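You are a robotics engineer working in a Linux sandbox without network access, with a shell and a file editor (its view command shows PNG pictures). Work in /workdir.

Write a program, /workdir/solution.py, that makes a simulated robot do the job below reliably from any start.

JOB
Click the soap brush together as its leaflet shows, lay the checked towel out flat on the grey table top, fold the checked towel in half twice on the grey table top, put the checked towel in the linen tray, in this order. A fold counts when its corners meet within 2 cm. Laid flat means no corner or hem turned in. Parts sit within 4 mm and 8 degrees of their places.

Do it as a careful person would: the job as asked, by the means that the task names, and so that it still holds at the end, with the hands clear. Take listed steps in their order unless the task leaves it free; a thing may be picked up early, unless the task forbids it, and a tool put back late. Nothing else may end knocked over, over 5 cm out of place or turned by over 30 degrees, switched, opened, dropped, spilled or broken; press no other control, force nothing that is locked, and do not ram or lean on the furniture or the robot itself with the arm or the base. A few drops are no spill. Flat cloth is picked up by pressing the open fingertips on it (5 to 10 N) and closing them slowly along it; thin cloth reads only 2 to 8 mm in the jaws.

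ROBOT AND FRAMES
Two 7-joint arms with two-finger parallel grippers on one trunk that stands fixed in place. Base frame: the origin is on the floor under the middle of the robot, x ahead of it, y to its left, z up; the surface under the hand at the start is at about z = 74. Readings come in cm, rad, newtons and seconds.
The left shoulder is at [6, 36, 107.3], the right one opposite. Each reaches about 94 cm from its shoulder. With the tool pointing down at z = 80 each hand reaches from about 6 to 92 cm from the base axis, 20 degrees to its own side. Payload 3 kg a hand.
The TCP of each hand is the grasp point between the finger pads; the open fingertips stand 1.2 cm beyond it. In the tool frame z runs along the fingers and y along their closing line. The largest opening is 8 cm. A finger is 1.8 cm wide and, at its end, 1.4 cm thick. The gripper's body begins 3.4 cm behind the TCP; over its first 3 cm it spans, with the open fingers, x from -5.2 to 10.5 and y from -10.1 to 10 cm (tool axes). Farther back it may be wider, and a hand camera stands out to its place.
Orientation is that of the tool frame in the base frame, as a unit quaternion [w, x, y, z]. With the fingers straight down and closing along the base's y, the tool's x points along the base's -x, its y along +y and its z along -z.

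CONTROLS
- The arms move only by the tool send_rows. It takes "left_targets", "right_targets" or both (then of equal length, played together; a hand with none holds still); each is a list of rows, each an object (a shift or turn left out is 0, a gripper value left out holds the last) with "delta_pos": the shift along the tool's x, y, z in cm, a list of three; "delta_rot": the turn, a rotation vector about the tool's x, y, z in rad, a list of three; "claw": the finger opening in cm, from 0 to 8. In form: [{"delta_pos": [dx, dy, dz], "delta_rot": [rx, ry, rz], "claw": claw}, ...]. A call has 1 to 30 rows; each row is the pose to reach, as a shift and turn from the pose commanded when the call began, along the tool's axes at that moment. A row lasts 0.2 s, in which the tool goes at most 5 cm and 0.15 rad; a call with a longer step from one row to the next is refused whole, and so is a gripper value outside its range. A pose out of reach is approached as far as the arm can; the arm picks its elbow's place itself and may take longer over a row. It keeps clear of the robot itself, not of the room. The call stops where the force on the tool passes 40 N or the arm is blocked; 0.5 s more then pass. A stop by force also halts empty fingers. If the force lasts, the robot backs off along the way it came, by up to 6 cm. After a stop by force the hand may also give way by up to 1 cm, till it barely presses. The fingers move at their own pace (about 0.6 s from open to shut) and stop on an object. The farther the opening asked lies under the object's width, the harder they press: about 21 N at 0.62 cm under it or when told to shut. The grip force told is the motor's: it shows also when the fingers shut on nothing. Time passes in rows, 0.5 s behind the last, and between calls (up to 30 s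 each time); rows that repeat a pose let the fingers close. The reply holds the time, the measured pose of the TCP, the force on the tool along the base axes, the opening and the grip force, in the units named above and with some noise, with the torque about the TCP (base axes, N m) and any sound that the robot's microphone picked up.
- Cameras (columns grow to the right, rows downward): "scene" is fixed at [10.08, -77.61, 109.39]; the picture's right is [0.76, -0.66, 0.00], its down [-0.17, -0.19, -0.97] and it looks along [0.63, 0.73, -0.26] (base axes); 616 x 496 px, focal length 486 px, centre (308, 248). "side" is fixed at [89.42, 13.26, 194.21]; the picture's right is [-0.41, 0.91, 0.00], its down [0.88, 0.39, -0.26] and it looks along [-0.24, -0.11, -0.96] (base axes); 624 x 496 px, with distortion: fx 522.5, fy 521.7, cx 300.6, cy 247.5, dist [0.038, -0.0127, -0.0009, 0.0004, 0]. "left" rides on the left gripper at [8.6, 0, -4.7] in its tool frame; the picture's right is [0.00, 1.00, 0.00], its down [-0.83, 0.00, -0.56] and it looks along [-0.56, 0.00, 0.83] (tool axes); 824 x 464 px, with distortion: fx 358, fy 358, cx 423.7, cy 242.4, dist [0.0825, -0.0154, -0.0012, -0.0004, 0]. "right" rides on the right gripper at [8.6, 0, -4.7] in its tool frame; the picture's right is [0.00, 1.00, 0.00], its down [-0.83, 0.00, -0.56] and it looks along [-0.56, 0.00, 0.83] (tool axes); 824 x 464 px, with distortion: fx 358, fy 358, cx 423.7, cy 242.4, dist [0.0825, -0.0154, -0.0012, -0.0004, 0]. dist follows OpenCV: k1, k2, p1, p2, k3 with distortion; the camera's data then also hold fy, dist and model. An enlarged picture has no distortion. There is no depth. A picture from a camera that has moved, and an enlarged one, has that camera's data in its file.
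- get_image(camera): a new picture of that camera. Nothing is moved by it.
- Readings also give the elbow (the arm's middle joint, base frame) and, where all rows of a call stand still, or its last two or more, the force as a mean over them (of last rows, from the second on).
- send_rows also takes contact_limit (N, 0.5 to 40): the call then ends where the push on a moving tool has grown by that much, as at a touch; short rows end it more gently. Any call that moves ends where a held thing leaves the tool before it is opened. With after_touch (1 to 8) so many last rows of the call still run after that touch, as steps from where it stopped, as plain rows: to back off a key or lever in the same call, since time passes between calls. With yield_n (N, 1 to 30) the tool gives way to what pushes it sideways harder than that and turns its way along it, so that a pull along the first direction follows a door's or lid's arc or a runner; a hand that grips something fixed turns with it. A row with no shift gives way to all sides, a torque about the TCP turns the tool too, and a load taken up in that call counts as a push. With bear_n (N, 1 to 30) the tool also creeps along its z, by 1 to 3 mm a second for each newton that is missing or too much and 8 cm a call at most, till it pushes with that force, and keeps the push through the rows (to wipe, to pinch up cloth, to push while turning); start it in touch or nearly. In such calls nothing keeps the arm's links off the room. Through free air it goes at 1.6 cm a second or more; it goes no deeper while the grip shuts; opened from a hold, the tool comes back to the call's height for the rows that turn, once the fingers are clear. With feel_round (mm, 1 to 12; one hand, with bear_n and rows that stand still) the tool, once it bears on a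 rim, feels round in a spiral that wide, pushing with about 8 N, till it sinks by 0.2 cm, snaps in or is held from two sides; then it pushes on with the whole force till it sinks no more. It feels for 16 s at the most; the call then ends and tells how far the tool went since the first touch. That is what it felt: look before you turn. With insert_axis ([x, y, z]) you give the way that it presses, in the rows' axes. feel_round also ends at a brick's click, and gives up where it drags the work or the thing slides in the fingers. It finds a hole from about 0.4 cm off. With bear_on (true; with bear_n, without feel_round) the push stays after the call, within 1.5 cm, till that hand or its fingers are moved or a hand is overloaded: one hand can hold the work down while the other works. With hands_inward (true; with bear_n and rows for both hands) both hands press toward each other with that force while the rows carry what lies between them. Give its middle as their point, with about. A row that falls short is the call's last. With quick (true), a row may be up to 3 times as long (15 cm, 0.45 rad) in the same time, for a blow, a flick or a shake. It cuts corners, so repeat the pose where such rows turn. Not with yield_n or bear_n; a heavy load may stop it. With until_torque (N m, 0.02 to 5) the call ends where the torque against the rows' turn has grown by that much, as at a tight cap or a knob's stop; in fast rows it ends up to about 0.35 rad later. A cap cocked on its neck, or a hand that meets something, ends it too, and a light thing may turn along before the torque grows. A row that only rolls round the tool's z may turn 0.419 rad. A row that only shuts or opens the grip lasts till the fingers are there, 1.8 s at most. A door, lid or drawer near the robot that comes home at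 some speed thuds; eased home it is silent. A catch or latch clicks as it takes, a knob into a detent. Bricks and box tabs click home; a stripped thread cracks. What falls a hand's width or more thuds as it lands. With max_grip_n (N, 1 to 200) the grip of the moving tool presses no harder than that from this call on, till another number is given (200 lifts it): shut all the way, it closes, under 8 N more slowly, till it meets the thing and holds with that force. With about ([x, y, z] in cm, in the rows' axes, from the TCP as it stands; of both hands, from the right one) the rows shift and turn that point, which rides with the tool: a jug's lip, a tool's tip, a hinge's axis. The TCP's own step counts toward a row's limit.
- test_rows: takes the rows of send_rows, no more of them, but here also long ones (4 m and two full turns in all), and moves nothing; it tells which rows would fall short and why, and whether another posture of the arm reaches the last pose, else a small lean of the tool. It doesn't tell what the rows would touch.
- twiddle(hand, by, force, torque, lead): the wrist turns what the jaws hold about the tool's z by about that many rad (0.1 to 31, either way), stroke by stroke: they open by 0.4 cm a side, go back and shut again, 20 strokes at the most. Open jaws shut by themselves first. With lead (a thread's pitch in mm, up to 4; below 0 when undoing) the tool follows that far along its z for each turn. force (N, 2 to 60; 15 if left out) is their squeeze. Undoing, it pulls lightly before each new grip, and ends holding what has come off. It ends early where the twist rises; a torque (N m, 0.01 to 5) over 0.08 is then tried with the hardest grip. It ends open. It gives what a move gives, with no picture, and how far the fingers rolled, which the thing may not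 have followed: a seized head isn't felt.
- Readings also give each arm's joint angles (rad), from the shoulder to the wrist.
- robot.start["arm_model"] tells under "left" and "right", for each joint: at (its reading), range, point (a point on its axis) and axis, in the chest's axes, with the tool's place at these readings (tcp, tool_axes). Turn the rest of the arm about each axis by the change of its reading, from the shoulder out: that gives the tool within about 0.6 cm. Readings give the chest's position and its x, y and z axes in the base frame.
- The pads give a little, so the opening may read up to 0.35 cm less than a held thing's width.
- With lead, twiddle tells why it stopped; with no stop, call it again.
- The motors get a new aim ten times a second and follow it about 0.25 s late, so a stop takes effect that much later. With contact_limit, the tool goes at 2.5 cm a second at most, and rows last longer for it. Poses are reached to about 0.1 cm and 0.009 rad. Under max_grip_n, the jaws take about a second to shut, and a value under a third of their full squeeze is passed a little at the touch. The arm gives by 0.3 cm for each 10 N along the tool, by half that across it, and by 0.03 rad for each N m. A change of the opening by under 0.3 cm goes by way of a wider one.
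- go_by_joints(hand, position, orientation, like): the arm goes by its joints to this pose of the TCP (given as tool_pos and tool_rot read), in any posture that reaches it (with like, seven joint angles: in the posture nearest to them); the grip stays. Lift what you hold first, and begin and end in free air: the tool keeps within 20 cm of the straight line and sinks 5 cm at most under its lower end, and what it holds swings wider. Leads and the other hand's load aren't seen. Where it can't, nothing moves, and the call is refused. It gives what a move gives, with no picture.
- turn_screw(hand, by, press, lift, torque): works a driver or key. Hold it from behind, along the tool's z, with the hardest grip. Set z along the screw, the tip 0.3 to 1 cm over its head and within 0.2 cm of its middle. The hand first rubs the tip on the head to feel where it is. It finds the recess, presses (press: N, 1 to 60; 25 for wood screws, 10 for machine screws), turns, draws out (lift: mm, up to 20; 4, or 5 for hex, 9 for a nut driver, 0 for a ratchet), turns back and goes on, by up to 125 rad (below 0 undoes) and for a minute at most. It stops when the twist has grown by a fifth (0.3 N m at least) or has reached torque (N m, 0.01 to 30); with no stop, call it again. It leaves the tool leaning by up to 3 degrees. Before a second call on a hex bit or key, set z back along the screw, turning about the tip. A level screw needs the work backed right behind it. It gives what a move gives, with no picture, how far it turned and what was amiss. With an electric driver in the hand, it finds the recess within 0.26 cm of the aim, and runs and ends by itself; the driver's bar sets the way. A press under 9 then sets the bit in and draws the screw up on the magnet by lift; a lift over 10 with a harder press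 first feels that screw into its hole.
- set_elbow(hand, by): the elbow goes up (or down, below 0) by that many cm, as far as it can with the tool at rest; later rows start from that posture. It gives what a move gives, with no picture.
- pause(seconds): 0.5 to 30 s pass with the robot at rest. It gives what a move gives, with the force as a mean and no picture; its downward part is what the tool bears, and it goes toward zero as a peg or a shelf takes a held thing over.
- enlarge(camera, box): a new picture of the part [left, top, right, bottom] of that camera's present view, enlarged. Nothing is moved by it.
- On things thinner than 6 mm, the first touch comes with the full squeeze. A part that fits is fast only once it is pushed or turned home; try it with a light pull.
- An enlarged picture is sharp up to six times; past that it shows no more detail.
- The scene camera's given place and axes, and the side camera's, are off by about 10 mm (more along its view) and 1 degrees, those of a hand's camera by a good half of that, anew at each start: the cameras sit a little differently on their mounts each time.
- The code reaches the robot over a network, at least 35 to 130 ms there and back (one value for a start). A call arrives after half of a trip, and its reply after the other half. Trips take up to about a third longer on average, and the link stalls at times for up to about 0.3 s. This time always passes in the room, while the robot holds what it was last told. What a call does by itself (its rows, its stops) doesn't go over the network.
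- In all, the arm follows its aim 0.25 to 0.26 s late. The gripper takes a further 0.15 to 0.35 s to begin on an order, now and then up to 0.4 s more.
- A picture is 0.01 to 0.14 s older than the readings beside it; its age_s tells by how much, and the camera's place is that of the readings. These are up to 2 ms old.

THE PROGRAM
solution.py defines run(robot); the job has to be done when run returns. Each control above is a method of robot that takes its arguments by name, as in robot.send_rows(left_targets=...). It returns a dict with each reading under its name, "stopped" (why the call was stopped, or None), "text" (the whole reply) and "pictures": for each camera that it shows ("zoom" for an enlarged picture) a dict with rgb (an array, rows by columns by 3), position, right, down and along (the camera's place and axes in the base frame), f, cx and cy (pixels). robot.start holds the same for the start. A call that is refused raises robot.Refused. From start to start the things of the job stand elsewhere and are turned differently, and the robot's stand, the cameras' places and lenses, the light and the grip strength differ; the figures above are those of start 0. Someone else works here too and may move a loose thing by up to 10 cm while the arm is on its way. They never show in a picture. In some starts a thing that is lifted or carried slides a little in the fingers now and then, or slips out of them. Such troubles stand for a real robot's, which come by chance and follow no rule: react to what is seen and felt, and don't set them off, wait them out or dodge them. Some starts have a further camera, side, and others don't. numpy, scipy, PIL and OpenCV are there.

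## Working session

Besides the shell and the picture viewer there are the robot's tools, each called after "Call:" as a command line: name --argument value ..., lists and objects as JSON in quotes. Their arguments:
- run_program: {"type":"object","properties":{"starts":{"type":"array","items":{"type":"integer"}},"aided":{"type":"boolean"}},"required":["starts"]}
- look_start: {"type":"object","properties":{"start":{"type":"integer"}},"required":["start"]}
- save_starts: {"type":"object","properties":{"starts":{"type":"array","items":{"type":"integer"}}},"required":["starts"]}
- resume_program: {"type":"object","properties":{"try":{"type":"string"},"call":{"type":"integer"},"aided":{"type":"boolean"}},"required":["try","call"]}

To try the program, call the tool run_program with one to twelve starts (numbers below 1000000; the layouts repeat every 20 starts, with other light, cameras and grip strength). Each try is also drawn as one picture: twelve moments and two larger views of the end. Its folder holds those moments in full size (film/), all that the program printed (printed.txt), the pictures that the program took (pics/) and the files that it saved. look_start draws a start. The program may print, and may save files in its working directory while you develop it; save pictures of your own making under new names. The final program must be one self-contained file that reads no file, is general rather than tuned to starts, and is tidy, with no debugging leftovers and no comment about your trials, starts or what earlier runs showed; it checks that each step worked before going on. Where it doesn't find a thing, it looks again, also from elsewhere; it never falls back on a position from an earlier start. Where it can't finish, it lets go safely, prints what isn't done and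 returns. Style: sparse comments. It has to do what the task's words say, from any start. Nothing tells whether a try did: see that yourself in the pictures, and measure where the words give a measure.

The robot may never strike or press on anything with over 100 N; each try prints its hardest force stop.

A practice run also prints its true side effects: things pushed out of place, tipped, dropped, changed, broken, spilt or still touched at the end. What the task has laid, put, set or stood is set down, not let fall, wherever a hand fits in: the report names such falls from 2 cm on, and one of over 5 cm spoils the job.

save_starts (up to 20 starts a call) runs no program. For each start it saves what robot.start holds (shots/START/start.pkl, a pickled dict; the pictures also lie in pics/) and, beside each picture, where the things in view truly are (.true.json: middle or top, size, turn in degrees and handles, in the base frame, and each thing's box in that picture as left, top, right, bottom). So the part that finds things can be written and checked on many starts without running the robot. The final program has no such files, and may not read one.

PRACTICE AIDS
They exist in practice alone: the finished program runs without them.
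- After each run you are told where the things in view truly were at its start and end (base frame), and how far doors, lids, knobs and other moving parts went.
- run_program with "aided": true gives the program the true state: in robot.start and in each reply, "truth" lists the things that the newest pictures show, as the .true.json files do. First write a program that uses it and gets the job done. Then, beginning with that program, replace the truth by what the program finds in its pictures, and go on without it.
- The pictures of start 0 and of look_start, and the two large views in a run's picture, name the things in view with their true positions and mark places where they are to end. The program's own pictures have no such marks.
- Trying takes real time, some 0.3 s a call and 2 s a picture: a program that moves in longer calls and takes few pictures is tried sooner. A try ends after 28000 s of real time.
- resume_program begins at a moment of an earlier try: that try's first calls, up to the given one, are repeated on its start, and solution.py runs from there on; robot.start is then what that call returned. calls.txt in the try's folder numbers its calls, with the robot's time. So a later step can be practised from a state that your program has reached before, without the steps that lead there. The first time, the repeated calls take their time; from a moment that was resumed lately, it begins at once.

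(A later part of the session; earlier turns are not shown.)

```bash
cd /workdir && sed -n 1,420p src/g_towel.py
```

```text
class Towel:
    """Lays the towel out, folds it and puts it in the tray."""

    def __init__(self, arms, eyes, site):
        self.arms, self.eyes, self.site = arms, eyes, site
        self.twist = {}
        self.relays = self.strokes = self.skims = self.misses = 0
        self.flipped = False
        self.choose_room()

    def choose_room(self):
        """Finds where the flat towel has most room, not far from the tray and the table's front edge."""
        site = self.site
        share = np.linspace(-0.5, 0.5, 13)
        rim = np.vstack([lattice((-0.5, 0.5), share, (0,)), lattice(share, (-0.5, 0.5), (0,))]) * [SHORT, LONG, 0]
        places = lattice(site.front + SHORT / 2 + np.arange(1, 2.6, 0.5),
                         site.tray[0][1] + TRAY_HALF[1] + LONG / 2 + np.arange(0, 8, 0.5), (TABLE,))
        best = -math.inf
        for angle in np.linspace(-0.08, 0.08, 9):
            points = places[:, None] + rim @ turn([0, 0, angle]).T
            margins = np.minimum(site.gaps(points), points[..., 0] - site.front)
            elbow_room = site.gaps(points + 6 * UP, but=("tray",))
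            score = -(np.exp(-margins) + np.exp(-elbow_room / 3)).sum(1) - 0.2 * places[:, :2].sum(1) - 100 * angle ** 2
            if score.max() > best:
                best, self.room, self.angle = score.max(), places[score.argmax(), :2], angle

    def spot(self, ahead, left):
        """A place given from the middle of the room chosen for the towel."""
        return self.room + frame(self.angle) @ [ahead, left]

    def see(self, hand, middle, half, z=0.15):
        z += TABLE
        view = self.eyes.look(hand, at(middle, z) + lattice((-half[0], half[0]), (-half[1], half[1]), (0,)))
        plan = Plan(self.site.screen(view), middle, half, z)
        plan.seen &= self.site.on_table(plan.xy)
        return Cloth(plan)

    def lookout(self, hand, middle, distance=46):
        return self.eyes.pose_for(hand, at(middle, TABLE), distance)

    def aside(self, hand):
        return np.array([58, SIDE[hand] * max(46, SIDE[hand] * self.room[1] + 46), TABLE + 38]), down()

    def stand_over(self, middle):
        """Brings the empty right hand to look down on a place, and the left one out of its way."""
        arms, poses = self.arms, {"left": self.aside("left"), "right": self.lookout("right", middle, 48)}
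        arms.move(self.rise([h for h in HANDS if arms.pos(h)[2] < TABLE + 14], 12), poses)
        for hand in HANDS:
            arms.unwind(hand, *poses[hand])
        arms.grip(["right"], 8)

    def find(self, expected):
        """Looks down on the towel with empty hands, first where it is expected."""
        for middle in (expected, self.room, self.site.tray[0], self.spot(0, 22), self.spot(-8, -15)):
            for _ in range(2):
                self.stand_over(middle)
                cloth = self.see("right", middle, (23, 32), self.floor(middle) + 0.2)
                if cloth.area < 60 or dist(cloth.middle, middle) < (5 if cloth.area > 600 else 12):
                    break
                middle = cloth.middle
            if cloth.area > 60:
                return cloth
        raise Failed("the towel shows nowhere on the table")

    def floor(self, place, margin=5.0):
        """The height of the tray's floor where a place lies well inside the tray, else zero."""
        middle, angle = self.site.tray
        return TRAY_FLOOR * (np.abs((place - middle) @ frame(angle)) < TRAY_HALF - margin).all()

    def rise(self, hands, by):
        return {h: self.arms.leaned(h, self.arms.pos(h) + by * UP, self.arms.rot(h), 0.8) for h in hands}

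    def holding(self, hand, place, height, inward, but=()):
        """The pose in which a hand holds its pinch so that the cloth leaves it at the given bearing."""
        for extra in np.arange(0, 20, 0.5):
            point = at(place, TABLE + height + extra)
            rotation = self.arms.leaned(hand, point + TIP * UP, down(inward + self.twist[hand]), 1.2)[1]
            position = point - TIP * rotation[:, 2]
            if self.site.room_for(position, rotation, 4, but) > 0.5:
                break
        return position, rotation

    def carry(self, *legs, **options):
        stopped = self.arms.move(*legs, **options)
        if any(self.arms.width(h) < EMPTY for h in self.twist) or (stopped and "contact_limit" not in options):
            raise Lost(stopped or "the towel slipped out")
        return stopped

    def stance(self, hand, place, inward, along, opening, swing=0.0):
        """The best pose for a pinch that closes along or across the inward bearing, and its yaw from that."""
        options, floor = [], self.floor(place)
        for twist in (-math.pi / 2, math.pi / 2) if along else (0, math.pi):
            wrist = [abs(self.arms.wrist(hand, place, inward + twist + s)) for s in (0, swing)]
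            for pitch in np.arange(-0.8, 0.81, 0.05) if wrist[0] < WRIST_PLAY else ():
                rotation = down(inward + twist, pitch)
                position = at(place, TABLE + floor + 0.9 * abs(math.sin(pitch))) - TIP * rotation[:, 2]
                if self.arms.slack(hand, position + 2 * UP, rotation) > 0.8:
                    room = self.site.room_for(position, rotation, opening, ("tray",) if floor else ())
                    if room > 0.3:
                        cost = 3 * abs(pitch) + 0.05 * sum(w ** 3 for w in wrist) + max(0, 1.2 - room)
                        options.append((cost, position, rotation, twist))
        return min(options, key=lambda o: o[0])[1:] + (opening,) if options else None

    def corner_stance(self, hand, corner, later, misses=0):
        """A pinch at a corner, the smallest in reach that has not missed yet; later is the cloth's bearing to come."""
        inward = bearing(corner.inward)
        stances = (self.stance(hand, corner.place + depth * corner.inward, inward, along, opening, later - inward)
                   for along, depth, opening in NIPS[misses % len(NIPS):] + NIPS)
        return next(filter(None, stances), None)

    def touch(self, stances, press, clear=1.6):
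        """Sets the open fingertips on the cloth and presses."""
        arms = self.arms
        if not all(stances.values()) or dist(*(stances[h][0] if h in stances else arms.pos(h) for h in HANDS)) < 24:
            raise Lost("no room for the hand")
        self.carry({h: arms.leaned(h, s[0] + 12 * UP, s[1], 0.8) for h, s in stances.items()},
                   {h: arms.leaned(h, s[0] + clear * UP, s[1], 0.3) for h, s in stances.items()},
                   claw={h: s[3] for h, s in stances.items()})
        arms.move({h: (s[0] + 0.5 * UP, s[1]) for h, s in stances.items()}, contact_limit=3.5)
        if any(dist(arms.pos(h), s[0]) > max(2.2, clear / 2) for h, s in stances.items()):
            raise Lost("the hand did not get down to the towel")
        arms.grip(stances, None, None, None, bear_n=press)

    def slide(self, steps, press):
        """Moves the pressing fingertips; each hand's steps are (shift from where it stands, opening)."""
        arms = self.arms
        if arms.send({h: [(arms.pos(h) + at(shift, 0), arms.rot(h), opening) for shift, opening in own]
                      for h, own in steps.items()}, bear_n=press, max_grip_n=15):
            arms.send({h: [(*arms.pose(h), own[-1][1])] for h, own in steps.items()}, max_grip_n=15)

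    def take_hold(self, stances, thickness):
        arms = self.arms
        arms.move(self.rise(stances, 0.8), claw=dict.fromkeys(stances, 0), hold=2, max_grip_n=16)
        DEBUG_PRINT("pinched", *(f"{h[0]} {arms.width(h)}" for h in stances))
        if not all(thickness[0] < arms.width(h) < thickness[1] for h in stances):
            self.release(stances)
            raise Missed("the pinch did not take the cloth as it should")
        self.twist.update({h: s[2] for h, s in stances.items()})

    def pinch(self, stances, clear=1.6, ease=0.0):
        """Shuts the fingertips on the cloth; they may first ease toward the other hand."""
        self.touch(stances, 6, clear)
        toward = {h: unit((self.arms.pos(OTHER[h]) - self.arms.pos(h))[:2]) * ease for h in stances}
        shares = [(0.5, 1), (1, 1)] * (ease > 0) + [(1, 1), (1, 0), (1, 0)]
        self.slide({h: [(k * toward[h], w * s[3]) for k, w in shares] for h, s in stances.items()}, 6)
        self.take_hold(stances, ANY_PLIES)

    def release(self, hands, opening=4.0):
        self.arms.grip(hands, opening)
        for hand in hands:
            self.twist.pop(hand, None)

    def let_go(self):
        """Sets down whatever is still held, within the towel's room."""
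        arms = self.arms
        held = [h for h in self.twist if arms.width(h) > EMPTY and arms.pos(h)[2] > TABLE + 5]
        if held:
            high = max(arms.pos(h)[2] for h in held) - TABLE
            free = [h for h in HANDS if h not in held]
            over, low = ({h: self.holding(h, self.spot(-2, SIDE[h] * (13 if len(held) == 2 else 6)), z,
                                          -SIDE[h] * math.pi / 2) for h in held} for z in (max(high, 20), 3))
            arms.move(self.rise(free, 10), {h: self.aside(h) for h in free}, over, low)
        self.release(HANDS, 5.0)

    def hang_length(self, hand):
        """How far the towel hangs below a hand, seen from the side by the other."""
        view = self.site.screen(self.eyes.look(OTHER[hand]))
        top = self.arms.pos(hand) + TIP * self.arms.rot(hand)[:, 2]
        across = unit(np.cross(top - view.eye, UP))
        drop, aside = np.mgrid[15:60:0.15, -15:15:0.15]
        uv = view.pixels(top - drop[..., None] * UP + aside[..., None] * across).astype(np.float32)
        seen = cv2.remap(view.clear, uv, None, cv2.INTER_NEAREST) > 0
        _, green, warm = tones(cv2.remap(view.rgb, uv, None, cv2.INTER_LINEAR))
        stripes = opened(seen & (green - np.percentile(green[seen], 25) > 0.05)
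                         & (warm - np.median(warm[seen]) < 0.2), 1)
        pieces = blobs(closed(stripes, 12), 800)
        return drop[pieces[0]].max() + 1.0 if pieces else 25.0

    def peek(self, hand, middle, half):
        """Looks down on a place with one hand while the other holds on."""
        self.carry(self.rise([hand], 10 * (self.arms.pos(hand)[2] < TABLE + 14)),
                   {hand: self.lookout(hand, middle + [0, 6 * SIDE[hand]], 41)})
        return self.see(hand, middle, half)

    def take_corner(self, hand, window, cost, later, ease=0.0, cloth=None):
        """Pinches the corner of least cost in a window (middle, half size), while the other hand holds on."""
        for misses in range(3):
            corner = min((cloth if cloth and not misses else self.peek(hand, *window)).corners(), key=cost, default=None)
            DEBUG_PRINT("corner", corner and (corner.place - self.room).round(), corner and corner.flaw)
            if corner is None:
                break
            with contextlib.suppress(Missed):
                return self.pinch({hand: self.corner_stance(hand, corner, later, misses)}, ease=ease)
        raise Lost("no corner could be taken")

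    def trail(self, hand):
        """Lets the towel hang, draws its lowest corner out on the table and takes that with the other hand."""
        side, other = SIDE[hand], OTHER[hand]
        start, inward = self.spot(-2, -15 * side), -side * math.pi / 2
        watch = self.arms.leaned(other, at((max(54, start[0] - 6), start[1] - 36 * side), TABLE + 30), down(1.45 * side, 0.75))
        self.carry(self.rise(HANDS, 15), {hand: self.holding(hand, start, 58, inward), other: watch}, claw={other: 8}, hold=2)
        length = self.hang_length(hand)
        DEBUG_PRINT("hang", hand[0], length)
        path = [(0, length + 1), (9, length - 4), (24, length - 16), (38, max(length - 27, 4))]
        legs = [{hand: self.holding(hand, self.spot(-2, side * (run - 15)), height, inward)} for run, height in path]
        self.carry(*legs, speed=18)
        self.take_corner(other, (self.spot(-2, -6 * side), (17, 22)), lambda c: side * c.place[1] + 4 * c.flaw, -inward)
        return length

    def span(self):
        return dist(*(self.arms.pos(h) + TIP * self.arms.rot(h)[:, 2] for h in HANDS))

    def stretch(self, most):
        """Draws the hands apart until the cloth between them is taut; returns their distance."""
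        arms = self.arms
        step = unit(arms.pos("left") - arms.pos("right")) * (most - self.span()) / 2
        self.carry({h: arms.leaned(h, arms.pos(h) + SIDE[h] * step, arms.rot(h), 0.5) for h in HANDS}, contact_limit=2.0)
        DEBUG_PRINT("span", self.span())
        return self.span()

    def both(self, ahead, span, height, slant=0.0, left=0.0):
        """Poses for both hands abreast; the slant turns their pinches toward cloth that lies ahead."""
        return {h: self.holding(h, self.spot(ahead, left + SIDE[h] * span / 2), height,
                                self.angle - SIDE[h] * (math.pi / 2 - slant)) for h in HANDS}

    def open_diagonal(self, span):
        """With opposite corners in hand, draws the other two out on the table and takes the upper flap's long hem."""
        def near(ahead, left, care):
            return lambda c: dist(c.place, self.spot(ahead, left)) + care * c.flaw

        self.carry(*(self.both(ahead, span, height) for ahead, height in ((15, 33), (13, 28), (7, 24))), speed=10)
        self.carry(self.both(-13, span, 5), speed=16)
        self.release(["right"])
        window = self.room, (20, 35)
        cloth = self.peek("right", *window)
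        DEBUG_PRINT("weave", round(math.degrees(cloth.weave(self.spot(-1.5, 0)) - self.angle)))
        if cloth.weave(self.spot(-1.5, 0)) - self.angle < 0.73:
            self.take_corner("right", window, near(10, -11, 6), 0.75 * math.pi, 1.6, cloth)
        else:
            self.take_corner("right", window, near(-13, -35, 1), 0.75 * math.pi, 1.6, cloth)
            self.release(["left"])
            self.take_corner("left", window, near(10, 11, 6), -0.75 * math.pi, 1.6)

    def lay(self, way, flip=False):
        """Lifts the towel by a long hem and lays it out, moving back (-1) or ahead over the table's edge (1)."""
        slant, span = 0 if flip else -way * math.pi / 4, np.clip(self.span() - 2, 26, 39)
        self.carry(self.rise(HANDS, 8), self.both(-way * 4, span, 40, slant), self.both(-way * 13, span, 40, slant))
        span = self.stretch(LONG + 1) - 0.8
        if span > LONG - 1:
            raise Lost("these are not neighbouring corners")
        brink = self.site.front - self.room[0]
        path = ([(brink - 6, 38), (brink - 6, 22), (-10, 12), (4, 5), (10, 3.5), (13.2, 1.5)] if way > 0 else
                [(19, 34), (16, 29), (10, 25), (0, 15), (-10, 6), (-14.7, 1.5)])
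        self.carry(*(self.both(ahead, span, height, slant) for ahead, height in path), speed=16)
        self.release(HANDS, 5.0)
        self.strokes, self.skims, self.flipped = 0, 0, flip

    def skim(self, sheet):
        """Sweeps the shut fingertips out over the blunt corners, just above the cloth, to open what is turned up."""
        arms = self.arms
        self.skims += 1
        for k in np.flatnonzero(sheet.blunt > 0.9 * SHARP):
            hand = HANDS[k // 2]
            inward = unit(-SIDE[hand] * sheet.left + sheet.ahead * (1 if k in (0, 3) else -1))
            ends = ((depth, self.stance(hand, sheet.corners[k] + depth * inward, bearing(inward), False, 0.5))
                    for depth in np.arange(-2, 3))
            depth, stance = next((end for end in ends if end[1]), (0, None))
            DEBUG_PRINT("skim", k, sheet.blunt[k], depth if stance else None)
            if stance:
                end, rotation = stance[0] + 0.4 * UP, stance[1]
                start = end + (max(9, 2 * sheet.blunt[k] + 4) - depth) * at(inward, 0)
                self.carry({hand: arms.leaned(hand, start + 10 * UP, rotation, 0.8), OTHER[hand]: self.aside(OTHER[hand])},
                           {hand: (start + 1.5 * UP, rotation)}, claw={hand: 0.5})
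                self.carry({hand: start}, {hand: start}, {hand: end}, speed=8)
                self.carry(self.rise([hand], 12))

    def smooth(self, sheet):
        """Strokes the ends of the shorter long hem outward with the fingertips."""
        way = 1 if sheet.lengths[1] < sheet.lengths[0] else -1
        stances, strokes = {}, {}
        for hand, corner, width in zip(HANDS, sheet.corners[[1, 2] if way > 0 else [0, 3]], sheet.widths):
            axes = np.array([-SIDE[hand] * sheet.left, -way * sheet.ahead])
            inward = axes.sum(0)
            stances[hand] = next(filter(None, (self.stance(hand, corner + depth * inward, bearing(inward), False, 3.5)
                                               for depth in (4.2, 5.5, 7))), None)
            strokes[hand] = -np.clip([(LONG - sheet.lengths.min()) / 2, 0.6 * (SHORT - width)], 0.3, [2.2, 1.4]) @ axes
        self.strokes += 1
        self.touch(stances, 4)
        self.slide({h: [(k * strokes[h], 5.0) for k in (0.2, 0.4, 0.6, 0.8, 1, 1)] for h in HANDS}, 4)

    def unravel(self, cloth):
        """From any heap, works its way to two neighbouring corners and lays the towel out."""
        options = ((h, self.corner_stance(h, c, -SIDE[h] * math.pi / 2, self.misses))
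                   for c in sorted(cloth.corners(), key=lambda c: c.flaw)[self.misses // 2:] for h in HANDS[::-1])
        hand, stance = next((o for o in options if o[1]), ("right", self.stance("right", cloth.middle, 0, False, 6.0)))
        self.arms.go(OTHER[hand], self.aside(OTHER[hand]))
        self.pinch({hand: stance}, clear=4)
        for attempt in range(4):
            if self.trail(hand) > 52 - 2 * attempt or attempt == 3:
                break
            self.carry({hand: self.holding(hand, self.spot(-2, 20 * SIDE[hand]), 4, -SIDE[hand] * math.pi / 2),
                        OTHER[hand]: self.holding(OTHER[hand], self.spot(-2, -12 * SIDE[hand]), 6, SIDE[hand] * math.pi / 2)})
            self.release([hand])
            hand = OTHER[hand]
        self.carry(self.rise([OTHER[hand]], 8), self.both(9, 33, 38))
        span = self.stretch(57) - 1.0
        if span > LONG - 2:
            self.open_diagonal(span)
        self.lay(1)

    def spread(self, cloth):
        """Lays the towel out anew, by the ends of a long hem if one lies open."""
        options = []
        for pair in itertools.permutations(cloth.corners(), 2):
            hem = pair[0].place - pair[1].place
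            inside = (cloth.outline - pair[0].place) @ left_of(unit(hem))
            if 42.5 < np.linalg.norm(hem) < LONG + 2 and hem[1] > 33 and min(inside.max(), -inside.min()) < 4:
                stances = {h: self.corner_stance(h, c, bearing(c.inward), self.misses) for h, c in zip(HANDS, pair)}
                way = 1 if inside.mean() > 0 else -1
                if all(stances.values()):
                    options.append((sum(c.flaw for c in pair) + 0.3 * (LONG - np.linalg.norm(hem)) + 0.1 * way, stances, way))
        flaw, stances, way = min(options, key=lambda o: o[0], default=(math.inf, None, 0))
        DEBUG_PRINT("hems", [(round(o[0], 1), o[2]) for o in options])
        self.relays = self.relays + 1 if flaw < 3 and self.relays < 5 and cloth.area > 0.65 * LONG * SHORT else 0
        if self.relays:
            self.pinch(stances, ease=1.6)
            # Turning the towel over brings a corner that curls under to the top.
            flip = way < 0 and not self.flipped
            DEBUG_PRINT("lay", way, flip)
            self.lay(1 if flip else way, flip)
        else:
            self.unravel(cloth)

    def fold_lengthwise(self, sheet):
        """Lifts the towel by the middle of its short hems, so that it hangs double, and draws it on over the table's edge."""
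        a, b, c, d = sheet.corners
        places = {"left": (a + b) / 2 - 2.2 * sheet.left, "right": (c + d) / 2 + 2.2 * sheet.left}
        self.pinch({h: self.stance(h, p, bearing(-SIDE[h] * sheet.left), False, 5.0) for h, p in places.items()})
        span, brink = self.span(), self.site.front - self.room[0]
        self.carry(self.rise(HANDS, 12), self.both(-2, span, 18), self.both(brink - 7, span, 17), speed=15, hold=2)
        self.carry(*(self.both(brink + run, span, height) for run, height in ((-7, 5), (5, 4), (20, 1.5))), speed=13)
        self.release(HANDS)

    def fold_across(self, strip):
        """Lifts the doubled towel by its middle and draws it back on over the table's edge, crease first."""
        hand, inward = "right", bearing(strip.left)
        stances = {hand: self.stance(hand, strip.middle - 0.5 * strip.ahead, inward, True, 6.3, math.pi - inward)}
        self.touch(stances, 8, 2.2)
        for opening in (6.3, 7.2, 6.0, 6.8, 7.8):
            self.slide({hand: [((0, 0), w) for w in (opening, 0, 0)]}, 8)
            DEBUG_PRINT("shut", self.arms.width(hand))
            if FOUR_PLIES[0] < self.arms.width(hand) < FOUR_PLIES[1]:
                break
        self.take_hold(stances, FOUR_PLIES)
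        self.arms.grip([hand], 0, max_grip_n=35)
        self.carry(self.rise([hand], 22), speed=15)
        DEBUG_PRINT("held", self.arms.width(hand))
        self.draw(hand, np.array([self.site.front, self.room[1] - 3]), 0.0, [(6, 6), (18, 4), (24.5, 2)])

    def draw(self, hand, origin, direction, path):
        """Lets the folded towel hang before the table, draws it on through (distance, height) stops and lets it go."""
        brink = (self.site.front - origin[0]) / math.cos(direction)
        legs = [{hand: self.holding(hand, origin + run * heading(direction), height, direction + math.pi, ("tray",))}
                for run, height in [(brink - 9, 26), (brink - 9, 7), *path]]
        self.carry(legs[0], speed=15, hold=4)
        self.carry(*legs[1:], speed=12)
        self.release([hand], 5.0)

    def put_in_tray(self, pack):
        """Scoops the crease up against one resting fingertip and draws the towel in over the tray's rim."""
        hand, (middle, angle) = "right", self.site.tray
        back = -pack.left * np.sign(pack.left[0])
        crease, inward = pack.middle - pack.lengths.mean() / 2 * back, bearing(back)
        stances = {hand: self.stance(hand, crease + 2.45 * back, inward, True, 5.5, angle + math.pi + 0.4 - inward)}
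        self.touch(stances, 8, 3)
        self.slide({hand: [(0.225 * min(k, 8) * back, (5.05 - 0.45 * min(k, 7)) * (k < 9)) for k in range(11)]}, 8)
        self.take_hold(stances, (0.35, 1.2))
        self.carry(*({hand: self.holding(hand, crease + run * back, height, inward)}
                     for run, height in ((7.5, 6), (16, 18), (20, 27))), speed=15)
        self.draw(hand, middle, angle, [(-15, 7), (-5, 6), (5, 4.5), (9.7, 2.6)])

    def sight_tray(self):
        middle = self.site.tray[0]
        self.stand_over(middle)
        self.site.tray = find_tray([self.site.screen(self.eyes.look("right"))], middle, (34, 34)) or self.site.tray

    def stow(self):
        """Looks at the towel after every step, and does next what its shape calls for."""
        stage, expected = -1, self.spot(0, -8)
        for _ in range(ROUNDS):
            cloth = self.find(expected)
            sheet = Sheet(cloth.outline)
            stage = next((k for k, shape in enumerate(SHAPES[:stage + 2]) if self.misses < 3 and sheet.fits(*shape)), -1)
            DEBUG_STAGE(stage, sheet, self)
            if stage == 2 and all(self.floor(corner, 0.3) for corner in sheet.corners):
                return
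            nearly = sheet.area > 0.87 * LONG * SHORT and sheet.ragged < 6
            try:
                if stage >= 0:
                    (self.fold_lengthwise, self.fold_across, self.put_in_tray)[stage](sheet)
                elif nearly and self.skims <= self.strokes < 2 and sheet.blunt.max() > SHARP:
                    self.skim(sheet)
                elif nearly and self.strokes < 2 and sheet.ragged < 3.2 and sheet.blunt.max() < 2.6:
                    DEBUG_PRINT("smooth")
                    self.smooth(sheet)
                else:
                    self.spread(cloth)
                self.misses, expected = 0, self.site.tray[0] if stage == 2 else self.room
            except Lost as e:
                DEBUG_PRINT("LOST", e)
                self.let_go()
                self.misses, expected = self.misses + 1, self.room
        raise Failed("the towel does not come to lie as it should")
```

```bash
cd /workdir && cat src/e_cloth.py src/c_site.py && cat dev.py
```

```text
LONG, SHORT = 47.0, 33.0
# Flat, folded once and folded twice: the range of lengths, the range of widths and the least area.
SHAPES = (((44.8, 48.5), (31.7, 34.2), 0.978 * LONG * SHORT),
          ((45.0, 48.8), (15.0, 17.5), 0.48 * LONG * SHORT),
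          ((21.5, 24.6), (15.5, 17.8), 0.23 * LONG * SHORT))
NIPS = ((False, 2.4, 4.5), (True, 3.1, 3.6), (False, 3.2, 6.0), (True, 4.5, 5.5))
EMPTY, ANY_PLIES, FOUR_PLIES = 0.07, (0.11, 1.7), (0.385, 1.6)
SHARP = 1.15
ROUNDS = 22


class Corner:
    """A convex point of the towel's outline."""

    def __init__(self, place, inward, flaw):
        self.place, self.inward, self.flaw = place, inward, flaw


def cloth_layers(rgb, seen, cell):
    """The masks of the green stripes in a picture and of the whole checked cloth."""
    light, green, warm = tones(rgb)
    if not seen.any():
        return seen, seen
    plain = seen & (np.abs(warm - np.median(warm[seen & (np.abs(warm) < 0.45)])) < 0.15)
    green = green - np.percentile(green[plain], 20)
    warm = warm - np.median(warm[plain])
    stripes = opened(seen & (green > 0.045) & (warm < 0.2) & (warm > -0.15 - 1.5 * green), 1)
    away = clearance(stripes) * cell
    table = plain & (away > 3.0)
    for _ in range(3):
        lift = light - spread_over(light, table, 3 / cell)
        table &= lift > -0.06
    even = np.hypot(*np.gradient(blur(light, 1.2))) < 0.016
    table = ndimage.binary_propagation(table & even, mask=even)
    white = plain & (away < 3.0) & (lift > 0.1) & ~table
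    white &= light - spread_over(light, white & closed(stripes, 1.5 / cell), 2 / cell) > -1.2 * lift
    white = opened(white, 1)
    white &= ndimage.binary_propagation(stripes, mask=white | (away < 0.35))
    pieces = blobs(closed(stripes | white, 1.5 / cell))
    if not pieces:
        return stripes, np.zeros_like(seen)
    return stripes, ndimage.binary_fill_holes(max(pieces, key=lambda m: (m & stripes).sum()))


class Cloth:
    """The towel as it shows in a plan of the table."""

    def __init__(self, plan):
        self.plan = plan
        self.stripes, self.mask = cloth_layers(plan.rgb, plan.seen, plan.cell)
        self.area = self.mask.sum() * plan.cell ** 2
        self.outline = np.zeros((0, 2))
        if self.area > 20:
            contours, _ = cv2.findContours(self.mask.astype(np.uint8), cv2.RETR_EXTERNAL, cv2.CHAIN_APPROX_NONE)
            ring = ndimage.gaussian_filter1d(plan.place(max(contours, key=len)[:, 0]), 1.5, axis=0, mode="wrap")
            run = lengths_along(ring)
            self.outline = resampled(ring, run, np.arange(0, run[-1], 0.1))
            self.middle = plan.xy[self.mask].mean(0)

    def weave(self, place):
        """The bearing of the stripes about a place, up to a quarter turn."""
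        dx, dy = np.gradient(tones(self.plan.rgb, 2.0)[1])
        slope = (dx + 1j * dy)[(np.linalg.norm(self.plan.xy - place, axis=-1) < 4.5) & (clearance(~self.mask) > 5)]
        return np.angle((slope ** 4 / (np.abs(slope) ** 2 + 1e-12)).sum()) / 4 % (math.pi / 2)

    def corners(self):
        """The outline's points; the flaw tells how far each is from a square corner with straight sides."""
        ring = self.outline
        if len(ring) < 150:
            return []
        sides = {n: [np.arctan2(*(np.roll(ring, s * n, 0) - ring).T[::-1]) for s in (1, -1)] for n in (12, 25, 45)}
        angle = {n: (a - b) % (2 * math.pi) for n, (a, b) in sides.items()}
        hidden = self.plan.sample(clearance(~np.pad(self.plan.seen[1:-1, 1:-1], 1)), ring) * self.plan.cell < 1.0
        found = []
        for i in np.flatnonzero((angle[25] == ndimage.minimum_filter1d(angle[25], 35, mode="wrap"))
                                & (angle[25] < 2.5) & ~hidden):
            bent = sum(abs(wrap(sides[12][k][i] - sides[45][k][i])) for k in (0, 1))
            found.append(Corner(ring[i], heading(sides[45][1][i] + angle[45][i] / 2),
                                abs(angle[25][i] - 1.65) + 0.7 * bent))
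        return found


class Sheet:
    """The quadrilateral that fits an outline: corners near left, far left, far right, near right."""

    def __init__(self, outline):
        box = cv2.boxPoints(cv2.minAreaRect(outline.astype(np.float32))).astype(float)
        along = unit(max(box[1] - box[0], box[2] - box[1], key=np.linalg.norm))
        axes = frame(wrap(bearing(along) - math.pi / 2, math.pi))
        box = np.array([box[np.argmax(box @ axes @ signs)] for signs in ((-1, 1), (1, 1), (1, -1), (-1, -1))])
        self.corners = np.array([self.corner(outline, box[i], box[i - 1], box[i - 3]) for i in range(4)])
        a, b, c, d = self.corners
        self.middle = self.corners.mean(0)
        self.left = unit(a + b - c - d)
        self.ahead = -left_of(self.left)
        self.lengths, self.widths = np.array([dist(a, d), dist(b, c)]), np.array([dist(a, b), dist(d, c)])
        self.area = cv2.contourArea(outline.astype(np.float32))
        ring = self.corners.astype(np.float32)
        self.ragged = max(abs(cv2.pointPolygonTest(ring, tuple(map(float, p)), True)) for p in outline[::3])
        self.blunt = np.array([np.linalg.norm(outline - p, axis=1).min() for p in self.corners])

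    def fits(self, lengths, widths, area):
        """Whether it is a neat oblong of such a size."""
        return (all(lengths[0] < v < lengths[1] for v in self.lengths) and all(widths[0] < v < widths[1] for v in self.widths)
                and self.area > area and self.ragged < 1.5 and self.blunt.max() < SHARP)

    @staticmethod
    def corner(outline, place, *neighbours):
        """Where the two edges that run into a corner of the bounding box meet."""
        axes = np.array([unit(n - place) for n in neighbours])
        local = (outline - place) @ axes.T
        inset = np.zeros(2)
        for k in (0, 1):
            edge = local[(local[:, 1 - k] > 2.5) & (local[:, 1 - k] < 8) & (local[:, k] < 2.5), k]
            inset[k] = np.median(edge) if len(edge) else 0.0
        return place + inset @ axes


TRAY_HALF, TRAY_RIM, TRAY_FLOOR = np.array([15.25, 11.25]), 2.8, 0.6
REST_HALF, REST_HEIGHT = np.array([3.7, 2.2]), 0.7
LEAFLET_HALF, LEAFLET_HEIGHT, LEAFLET_LEAN = 21.0, 26.5, math.radians(30)
HAND_BODY = np.vstack([lattice((-3.2, 0, 3.2), np.linspace(-10.1, 10.1, 7), (-3.4, -10)),
                       lattice((-5.2,), (-4, 0, 4), (-4, -9)),
                       lattice((7, 10.5), (-1.6, 1.6), (-3.4, -8)),
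                       lattice((-5, 5), (-5, 5), (-15, -22))])


def box_gap(excess):
    """The distance from a box, given how far a point lies beyond each pair of its faces."""
    return np.linalg.norm(np.maximum(excess, 0), axis=-1) + np.minimum(excess.max(-1), 0)


class Site:
    """The table and what stands on it. Boxes are (middle, bearing), posts are (middle, radius, height)."""

    def __init__(self, front, left, tray, leaflet):
        self.front, self.left, self.tray, self.leaflet = front, left, tray, leaflet
        self.rest = None
        self.posts = {}

    def on_table(self, xy):
        return (xy[..., 0] > self.front - 0.6) & (xy[..., 1] < self.left + 0.6)

    def gaps(self, points, but=()):
        """Each point's distance from the nearest thing on the table."""
        xy, height = points[..., :2], points[..., 2:] - TABLE
        excess = [np.concatenate([np.linalg.norm(xy - place, axis=-1, keepdims=True) - radius, height - top], -1)
                  for name, (place, radius, top) in self.posts.items() if name not in but]
        for name, box, half, top in (("tray", self.tray, TRAY_HALF, TRAY_RIM), ("rest", self.rest, REST_HALF, REST_HEIGHT)):
            if box and name not in but:
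                excess.append(np.concatenate([np.abs((xy - box[0]) @ frame(box[1])) - half, height - top], -1))
        local = (xy - self.leaflet[0]) @ frame(self.leaflet[1])
        face = height * math.sin(LEAFLET_LEAN) - local[..., :1] * math.cos(LEAFLET_LEAN)
        excess.append(np.concatenate([face, np.abs(local[..., 1:]) - LEAFLET_HALF, height - LEAFLET_HEIGHT], -1))
        return np.min([box_gap(e) for e in excess], axis=0)

    def room_for(self, position, rotation, opening, but=()):
        """The hand's distance from the things on the table, and that of its body from the table."""
        fingers = np.vstack([lattice((-0.9, 0.9), (-opening / 2 - 1.4, 0, opening / 2 + 1.4), (TIP,)),
                             lattice((-1, 1), (-opening / 2 - 2.8, opening / 2 + 2.8), (-2,))])
        body = HAND_BODY @ rotation.T + position
        return min(self.gaps(np.vstack([body, fingers @ rotation.T + position]), but).min(), body[:, 2].min() - TABLE)

    def screen(self, view):
        """Hides the leaflet and the posts in a view."""
        for place, radius, top in self.posts.values():
            view.hide(at(place, TABLE) + np.vstack([circle(radius + 0.6, 0), circle(min(radius, 2.7) + 0.6, top)]))
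        back = LEAFLET_HEIGHT * math.tan(LEAFLET_LEAN)
        view.hide(np.array([at(self.leaflet[0] + frame(self.leaflet[1]) @ [x, side * (LEAFLET_HALF + 0.7)], TABLE + z)
                            for x, z in ((-0.5, 0), (20, 0), (back - 0.5, LEAFLET_HEIGHT + 0.7)) for side in (-1, 1)]))
        return view
import sys,glob,time,pickle,json
for _f in sorted(glob.glob('/workdir/src/*.py')):
    exec(compile(open(_f).read(),_f,'exec'))
np.set_printoptions(precision=2,suppress=True,linewidth=200)
T0=time.time()
def truth(r):
    return {t['name']:t for t in r.get('truth',[])}
def log(A,tag,hands=HANDS):
    r=A.last
    extra=[l for l in r['text'].split('\n') if not l.startswith(('left_','right_','chest','time','left joints','right joints'))]
    print(f"[{time.time()-T0:.0f}|{r['time']}] {tag}", *(f"{h[0]}:{r[h+'_tool_pos']} w{r[h+'_gripper_width']} g{r[h+'_grip_force']} F{A.force(h)}" for h in hands), [e[:150] for e in extra] or '')
def pj(c,p):
    d=np.array(p)-c['position']; z=d@c['along']
    return c['cx']+c['f']*(d@c['right'])/z, c['cy']+c['f']*(d@c['down'])/z, z
def zoom(robot,cam,p,half,c=None):
    c=c or robot.get_image(camera=cam)['pictures'][cam]
    u,v,z=pj(c,p); h=half*c['f']/z
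    H,W=c['rgb'].shape[:2]
    return robot.enlarge(camera=cam,box=[int(max(0,u-h)),int(max(0,v-h)),int(min(W,u+h)),int(min(H,v+h))])
import builtins,os
_LOG=open('log.txt','a',buffering=1) if '/runs/' in os.getcwd() else sys.stdout
def print(*a,**k): builtins.print(*a,file=_LOG,**k)
def tw(r):
    t=truth(r).get('checked towel')
    return t and (t['own_corners'],t['lies_open'])
def loadpic(f):
    d=json.load(open(f[:-4]+'.json')); d['rgb']=cv2.imread(f)[:,:,::-1].copy(); return d

CAM=np.array([8.6,0,-4.7]); ALONG=np.array([-0.563,0,0.826])
def viewpose(target,d,yaw,pitch,roll=0):
    R=turn([roll,0,0])@down(yaw,pitch)
    return (np.array(target)-d*(R@ALONG)-R@CAM,R)
_N=[0]
def snap(A,h,tag,box=None,mount=None):
    r=A.robot.get_image(camera=h) if box is None else A.robot.enlarge(camera=h,box=box)
    p=r['pictures'][h if box is None else 'zoom']; _N[0]+=1
    os.makedirs('d',exist_ok=True); n=f'd/{_N[0]:03d}_{tag}_{h}'
    cv2.imwrite(n+'.png',p['rgb'][:,:,::-1])
    d={k:(v.tolist() if hasattr(v,'tolist') else v) for k,v in p.items() if k!='rgb'}
    d['last']={k:v for k,v in A.last.items() if k.startswith(('left_','right_'))}; d['truth']=r.get('truth')
    json.dump(d,open(n+'.json','w'))
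    TR.update(truth(r))
    return View(p,mount)
TR={}

class Spy:
    """wraps robot: logs every call, saves pictures with truth"""
    def __init__(s,robot): s.r=robot; s.start=robot.start; s.Refused=robot.Refused; s.last=robot.start; s.n=0; TR.update(truth(robot.start))
    def __getattr__(s,name):
        f=getattr(s.r,name)
        def call(**k):
            import inspect
            s.n+=1; r=f(**k); TR.update(truth(r))
            who=[fr.function for fr in inspect.stack(0)[1:7] if fr.function not in('send','move','go','grip','carry','look','run','<module>','_run_code','_run_module_as_main','wrapped','g')][:2]
            if 'left_tool_pos' in r:
                s.last=r
                hs=[h for h in HANDS if h+'_targets' in k] or HANDS
                extra=[l[:110] for l in r['text'].split('\n') if not l.startswith(('left_','right_','chest','time','left joints','right joints'))]
                extra=['touch' if 'as much as was asked' in e else e for e in extra]
                print(f"{s.n} [{time.time()-T0:.0f}|{r['time']}] {'<'.join(who)}", *(f"{h[0]}:{np.round(r[h+'_tool_pos'],1).tolist()} w{r[h+'_gripper_width']} g{r[h+'_grip_force']:.0f} F{np.round(r[h+'_contact_force']).astype(int).tolist()}".replace(', ',',') for h in hs), *extra)
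            for cam,p in r.get('pictures',{}).items():
                os.makedirs('d',exist_ok=True); n=f"d/{s.n:03d}_{('rep' if who[0]=='own' else who[-1]) if who else 'run'}_{k['camera']}"
                cv2.imwrite(n+'.png',p['rgb'][:,:,::-1])
                d={a:(v.tolist() if hasattr(v,'tolist') else v) for a,v in p.items() if a!='rgb'}
                d['last']={a:v for a,v in s.last.items() if a.startswith(('left_','right_'))}; d['truth']=r.get('truth')
                json.dump(d,open(n+'.json','w')); CUR[0]=n
                if tw(r) and 'towel' in SHOW and tw(r)!=CUR[1]: print('     truth',str(tw(r)).replace(', ',',')); CUR[1]=tw(r)
            return r
        return call
CUR=['d/000',None]; SHOW={'towel'}
def drawcloth(c):
    im=c.plan.rgb[:,:,::-1].copy(); im[~c.plan.seen]//=2
    for p in c.plan.pixel(c.outline[::4]): cv2.circle(im,tuple(np.int32(p).tolist()),0,(255,0,255),-1)
    for k in c.corners():
        a,b=(tuple(np.int32(c.plan.pixel(p)).tolist()) for p in (k.place,k.place+3*k.inward))
        cv2.line(im,a,b,(0,0,255),1); cv2.putText(im,f'{k.flaw:.1f}',a,0,0.5,(255,0,0),2)
    return im
def hook():
    ci=Cloth.__init__
    def wrapped(self,plan,*a,**k):
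        ci(self,plan,*a,**k); im=drawcloth(self)
        if len(self.outline)>100:
            h=Sheet(self.outline); print(f'     sheet mid {h.middle} L{h.lengths} W{h.widths} rag {h.ragged:.1f} blunt {h.blunt.round(1)} area {self.area:.0f}')
        if 'checked towel' in TR:
            for i,p in enumerate(TR['checked towel']['own_corners']):
                q=tuple(np.int32(plan.pixel(plan.view.slide(p,plan.z))).tolist()); cv2.circle(im,q,5,(0,255,255),1); cv2.putText(im,str(i),(q[0]-16,q[1]+14),0,0.5,(0,255,255),2)
        cv2.imwrite(CUR[0]+'_plan.jpg',im)
        np.savez_compressed(CUR[0]+'_plan.npz',rgb=plan.rgb,seen=plan.seen,origin=plan.origin,cell=plan.cell,z=plan.z,eye=plan.view.eye)
    Cloth.__init__=wrapped
def TrueSite():
    tb=TR['grey table top']['top']; t=TR['linen tray']; tray=(np.array(t.get('top',t.get('centre'))[:2]),math.radians(t['yaw']+90))
    t=TR['soap brush leaflet']; a=math.radians(t['yaw']+90)
    s=Site(tb[0]-30.75,tb[1]+48,tray,(np.array(t['centre'][:2])-9.9*heading(a),a))
    t=TR['ring rest']; s.rest=(np.array(t['centre'][:2]),math.radians(t['yaw']+90))
    for n,t in TR.items():
        if n in('brush dish','bristle head','soap chamber','push top'): s.posts[n]=(np.array(t['centre'][:2]),max(t['size'][:2])/2,t['foot_top_z'][1]-74)
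    return s
def xcal(A,E):
    V=[E.look(h) for h in HANDS]
    A.move({h:at(A.pos(h),108) for h in HANDS})
    for x,y,d,yaw,pitch,roll in [(78,12,60,0.3,0.3,0),(68,0,50,0.9,0.0,0.15),(64,0,50,-0.3,-0.45,0.55),(58,18,50,-0.6,-0.8,0.15),(52,26,56,0,-0.55,0),(70,22,62,0,-0.35,0)]:
        A.move({h:viewpose([x,SIDE[h]*y,74],d,-SIDE[h]*yaw,pitch,-SIDE[h]*roll) for h in HANDS},hold=1)
        V+=[E.look(h) for h in HANDS]
    E.mounts,P=fit_mounts(V,HANDS*7); print('mounts',E.mounts); pickle.dump(E.mounts,open(f'/workdir/cache/m{NUM}.pkl','wb'))
def sidepic(robot,p,half=28):
    return zoom(robot,'scene',p,half,robot.r.get_image(camera='scene')['pictures']['scene'])

import re,traceback
sys.path.insert(0,'/workdir')
NUM=int((re.findall(r'start(\d+)',os.getcwd()) or [0])[-1])
def prime(robot,cal=True):
    """works both from a start and from a resumed moment"""
    import lay
    TR.update(lay.layout(NUM)); TR.update(json.load(open('/workdir/cache/leaf.json')).get(str(NUM%20),{}))
    hook(); R=Spy(robot)
    if 'arm_model' not in robot.start or 'left' not in robot.start.get('pictures',{}) or 'right' not in robot.start.get('pictures',{}):
        st=dict(R.pause(seconds=0.5)); st['arm_model']=pickle.load(open(f'/workdir/shots/{NUM%20}/start.pkl','rb'))['arm_model']
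        st['pictures']={h:R.get_image(camera=h)['pictures'][h] for h in HANDS}; R.start=st
    A=Arms(R); E=Eyes(R,A); f=f'/workdir/cache/m{NUM}.pkl'
    if os.path.exists(f): E.mounts=pickle.load(open(f,'rb'))
    elif cal: xcal(A,E)
    return R,A,E
def guarded(f):
    def run(robot):
        try: f(robot)
        except Exception: print(traceback.format_exc()[-900:])
    return run
def clear_parts(A):
    """dev: shove everything that is in the towel's way to the left edge"""
    S=TrueSite(); lim=S.tray[0][1]+13+48
    for name,z,w in (('push top',1.5,6),('soap chamber',2.6,8),('bristle head',4.2,6),('brush dish',2.3,4)):
        p,r,top=S.posts[name]
        if p[1]-r>lim+3: continue
        c=lattice(S.front+np.arange(5,34),S.left-np.arange(r+0.5,14),(74,)); ok=S.gaps(c,(name,))>r+1.5
        to=c[np.argmax(c[:,1]-100*~ok-0.01*abs(c[:,0]-p[0]))][:2]; off=np.array([-3.7*(r>4),0])
        rot=A.leaned('left',at(max(p,to,key=lambda q:q[0])+off,74+z+8),down(-1.57))[1]
        A.go('left',(at(p+off,86),rot),at(p+off,74+z),claw=w); A.grip(['left'],0,max_grip_n=25)
        A.go('left',at(p+off,80+z),at(to+off,80+z),at(to+off,74+z)); A.grip(['left'],min(w,A.width('left')+1.5)); A.go('left',at(to+off,86))
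        TR[name]['centre'][:2]=to.tolist(); S.posts[name]=(to,r,top)
def own(R):
    R.get_image(camera='scene'); return np.array(TR['checked towel']['own_corners'])
def variant():
    n=int(open('/workdir/cache/n').read()); open('/workdir/cache/n','w').write(str(n+1)); print('VARIANT',n); return n
def spread():
    C=np.array(TR['checked towel']['own_corners'])[:,:2]
    return f"01 {C[1]-C[0]} 32 {C[2]-C[3]} 30 {C[0]-C[3]} 21 {C[1]-C[2]} max {max(dist(a,b) for a in C for b in C):.1f}"
def traced(obj,*names):
    for n in names:
        def g(*a,f=getattr(obj,n),n=n,**k):
            v=f(*a,**k); print('   ',n,'->',v); return v
        setattr(obj,n,g)
DEBUG={}
def loadview(f,mounts=None):
    d=loadpic(f); d={k:(np.array(v) if isinstance(v,list) and k!='truth' else v) for k,v in d.items()}
    L=d['last']; hand=min(HANDS,key=lambda h:dist(L[h+'_tool_pos'],d['position']))
    class FA(Arms):
        def __init__(s): s.last=L
    class FR:
        def get_image(s,camera): return {'pictures':{camera:d}}
    E=Eyes.__new__(Eyes); E.arms=FA(); E.robot=FR(); E.mounts=mounts or {h:np.zeros(6) for h in HANDS}
    v=E.look(hand); v.hand=hand; v.truth={t['name']:t for t in d['truth'] or []}; v.arms=E.arms; return v
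def surveyed(n):
    d=f"/workdir/runs/0{22 if n<10 else 23}_start{n}"; fs=sorted(glob.glob(d+'/d/*xcal*.png'))
    V=[loadview(f) for f in fs]; c=f'/workdir/cache/sv{n}.pkl'
    if not os.path.exists(c): pickle.dump(fit_mounts(V,[v.hand for v in V]),open(c,'wb'))
    M,P=pickle.load(open(c,'rb')); import lay; T=lay.layout(n); T.update(json.load(open('/workdir/cache/leaf.json')).get(str(n),{}))
    for v in V: v.remount(M[v.hand]); T.update(v.truth)
    return V,M,P,T
def DEBUG_PRINT(*a): print('   >',*(round(float(v),2) if isinstance(v,(float,np.floating)) else v for v in a))
def brush_truth(R):
    for c in('left','scene'): R.get_image(camera=c)
    d=np.array(TR['brush dish']['centre']); ok=True; out=[]
    for n,z in(('bristle head',76.95),('brush seal',77.9),('soap chamber',80.4),('push top',82.95)):
        e=np.array(TR[n]['centre'])-at(d,z); ok&=np.linalg.norm(e)<0.33 and min(TR[n]['tilt'],180-TR[n]['tilt'])<5; out.append(f"{e.round(2).tolist()}/{TR[n]['tilt']}")
    print('RES brush',ok,d,*out)
def begin(robot):
    import lay
    TR.update(lay.layout(NUM)); hook(); R=Spy(robot); A=Arms(R); E=Eyes(R,A); S,V=survey(A,E)
    pickle.dump(E.mounts,open(f'/workdir/cache/m{NUM}.pkl','wb')); return R,A,E,S,V
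def save_site(S):
    pickle.dump(dict(front=S.front,left=S.left,tray=S.tray,leaflet=S.leaflet,rest=S.rest,dish=S.posts.get(DISH)),open(f'/workdir/cache/site{NUM}.pkl','wb'))
def load_site():
    d=pickle.load(open(f'/workdir/cache/site{NUM}.pkl','rb')); S=Site(d['front'],d['left'],d['tray'],d['leaflet']); S.rest=d['rest']; S.posts={DISH:d['dish']}; return S
def DEBUG_STAGE(stage,h,T):
    t=TR.get('checked towel'); out=''
    if t:
        C=np.array(t['own_corners']); out=f"open {t['lies_open']}"; m=max(dist(a,b) for a in C for b in C)
        if m<7: out+=f" SPREAD {m:.1f} {((C[:,:2]-C[:,:2].mean(0))@h.left).round(1)}"
        elif dist(C[0],C[1])+dist(C[2],C[3])<12: out+=f" PAIRS {(C[1]-C[0])[:2].round(1)} {(C[2]-C[3])[:2].round(1)}"
    neat=f"mid{(h.middle-T.room).round(0)} L{h.lengths.round(1)} W{h.widths.round(1)} r{h.ragged:.1f} b{h.blunt.max():.1f} a{h.area/47/33:.3f}" if h.ragged<3.5 and h.blunt.max()<4.5 else ''
    print(f"STAGE {stage} @{CUR[0][2:5]} {neat} {out}")
```

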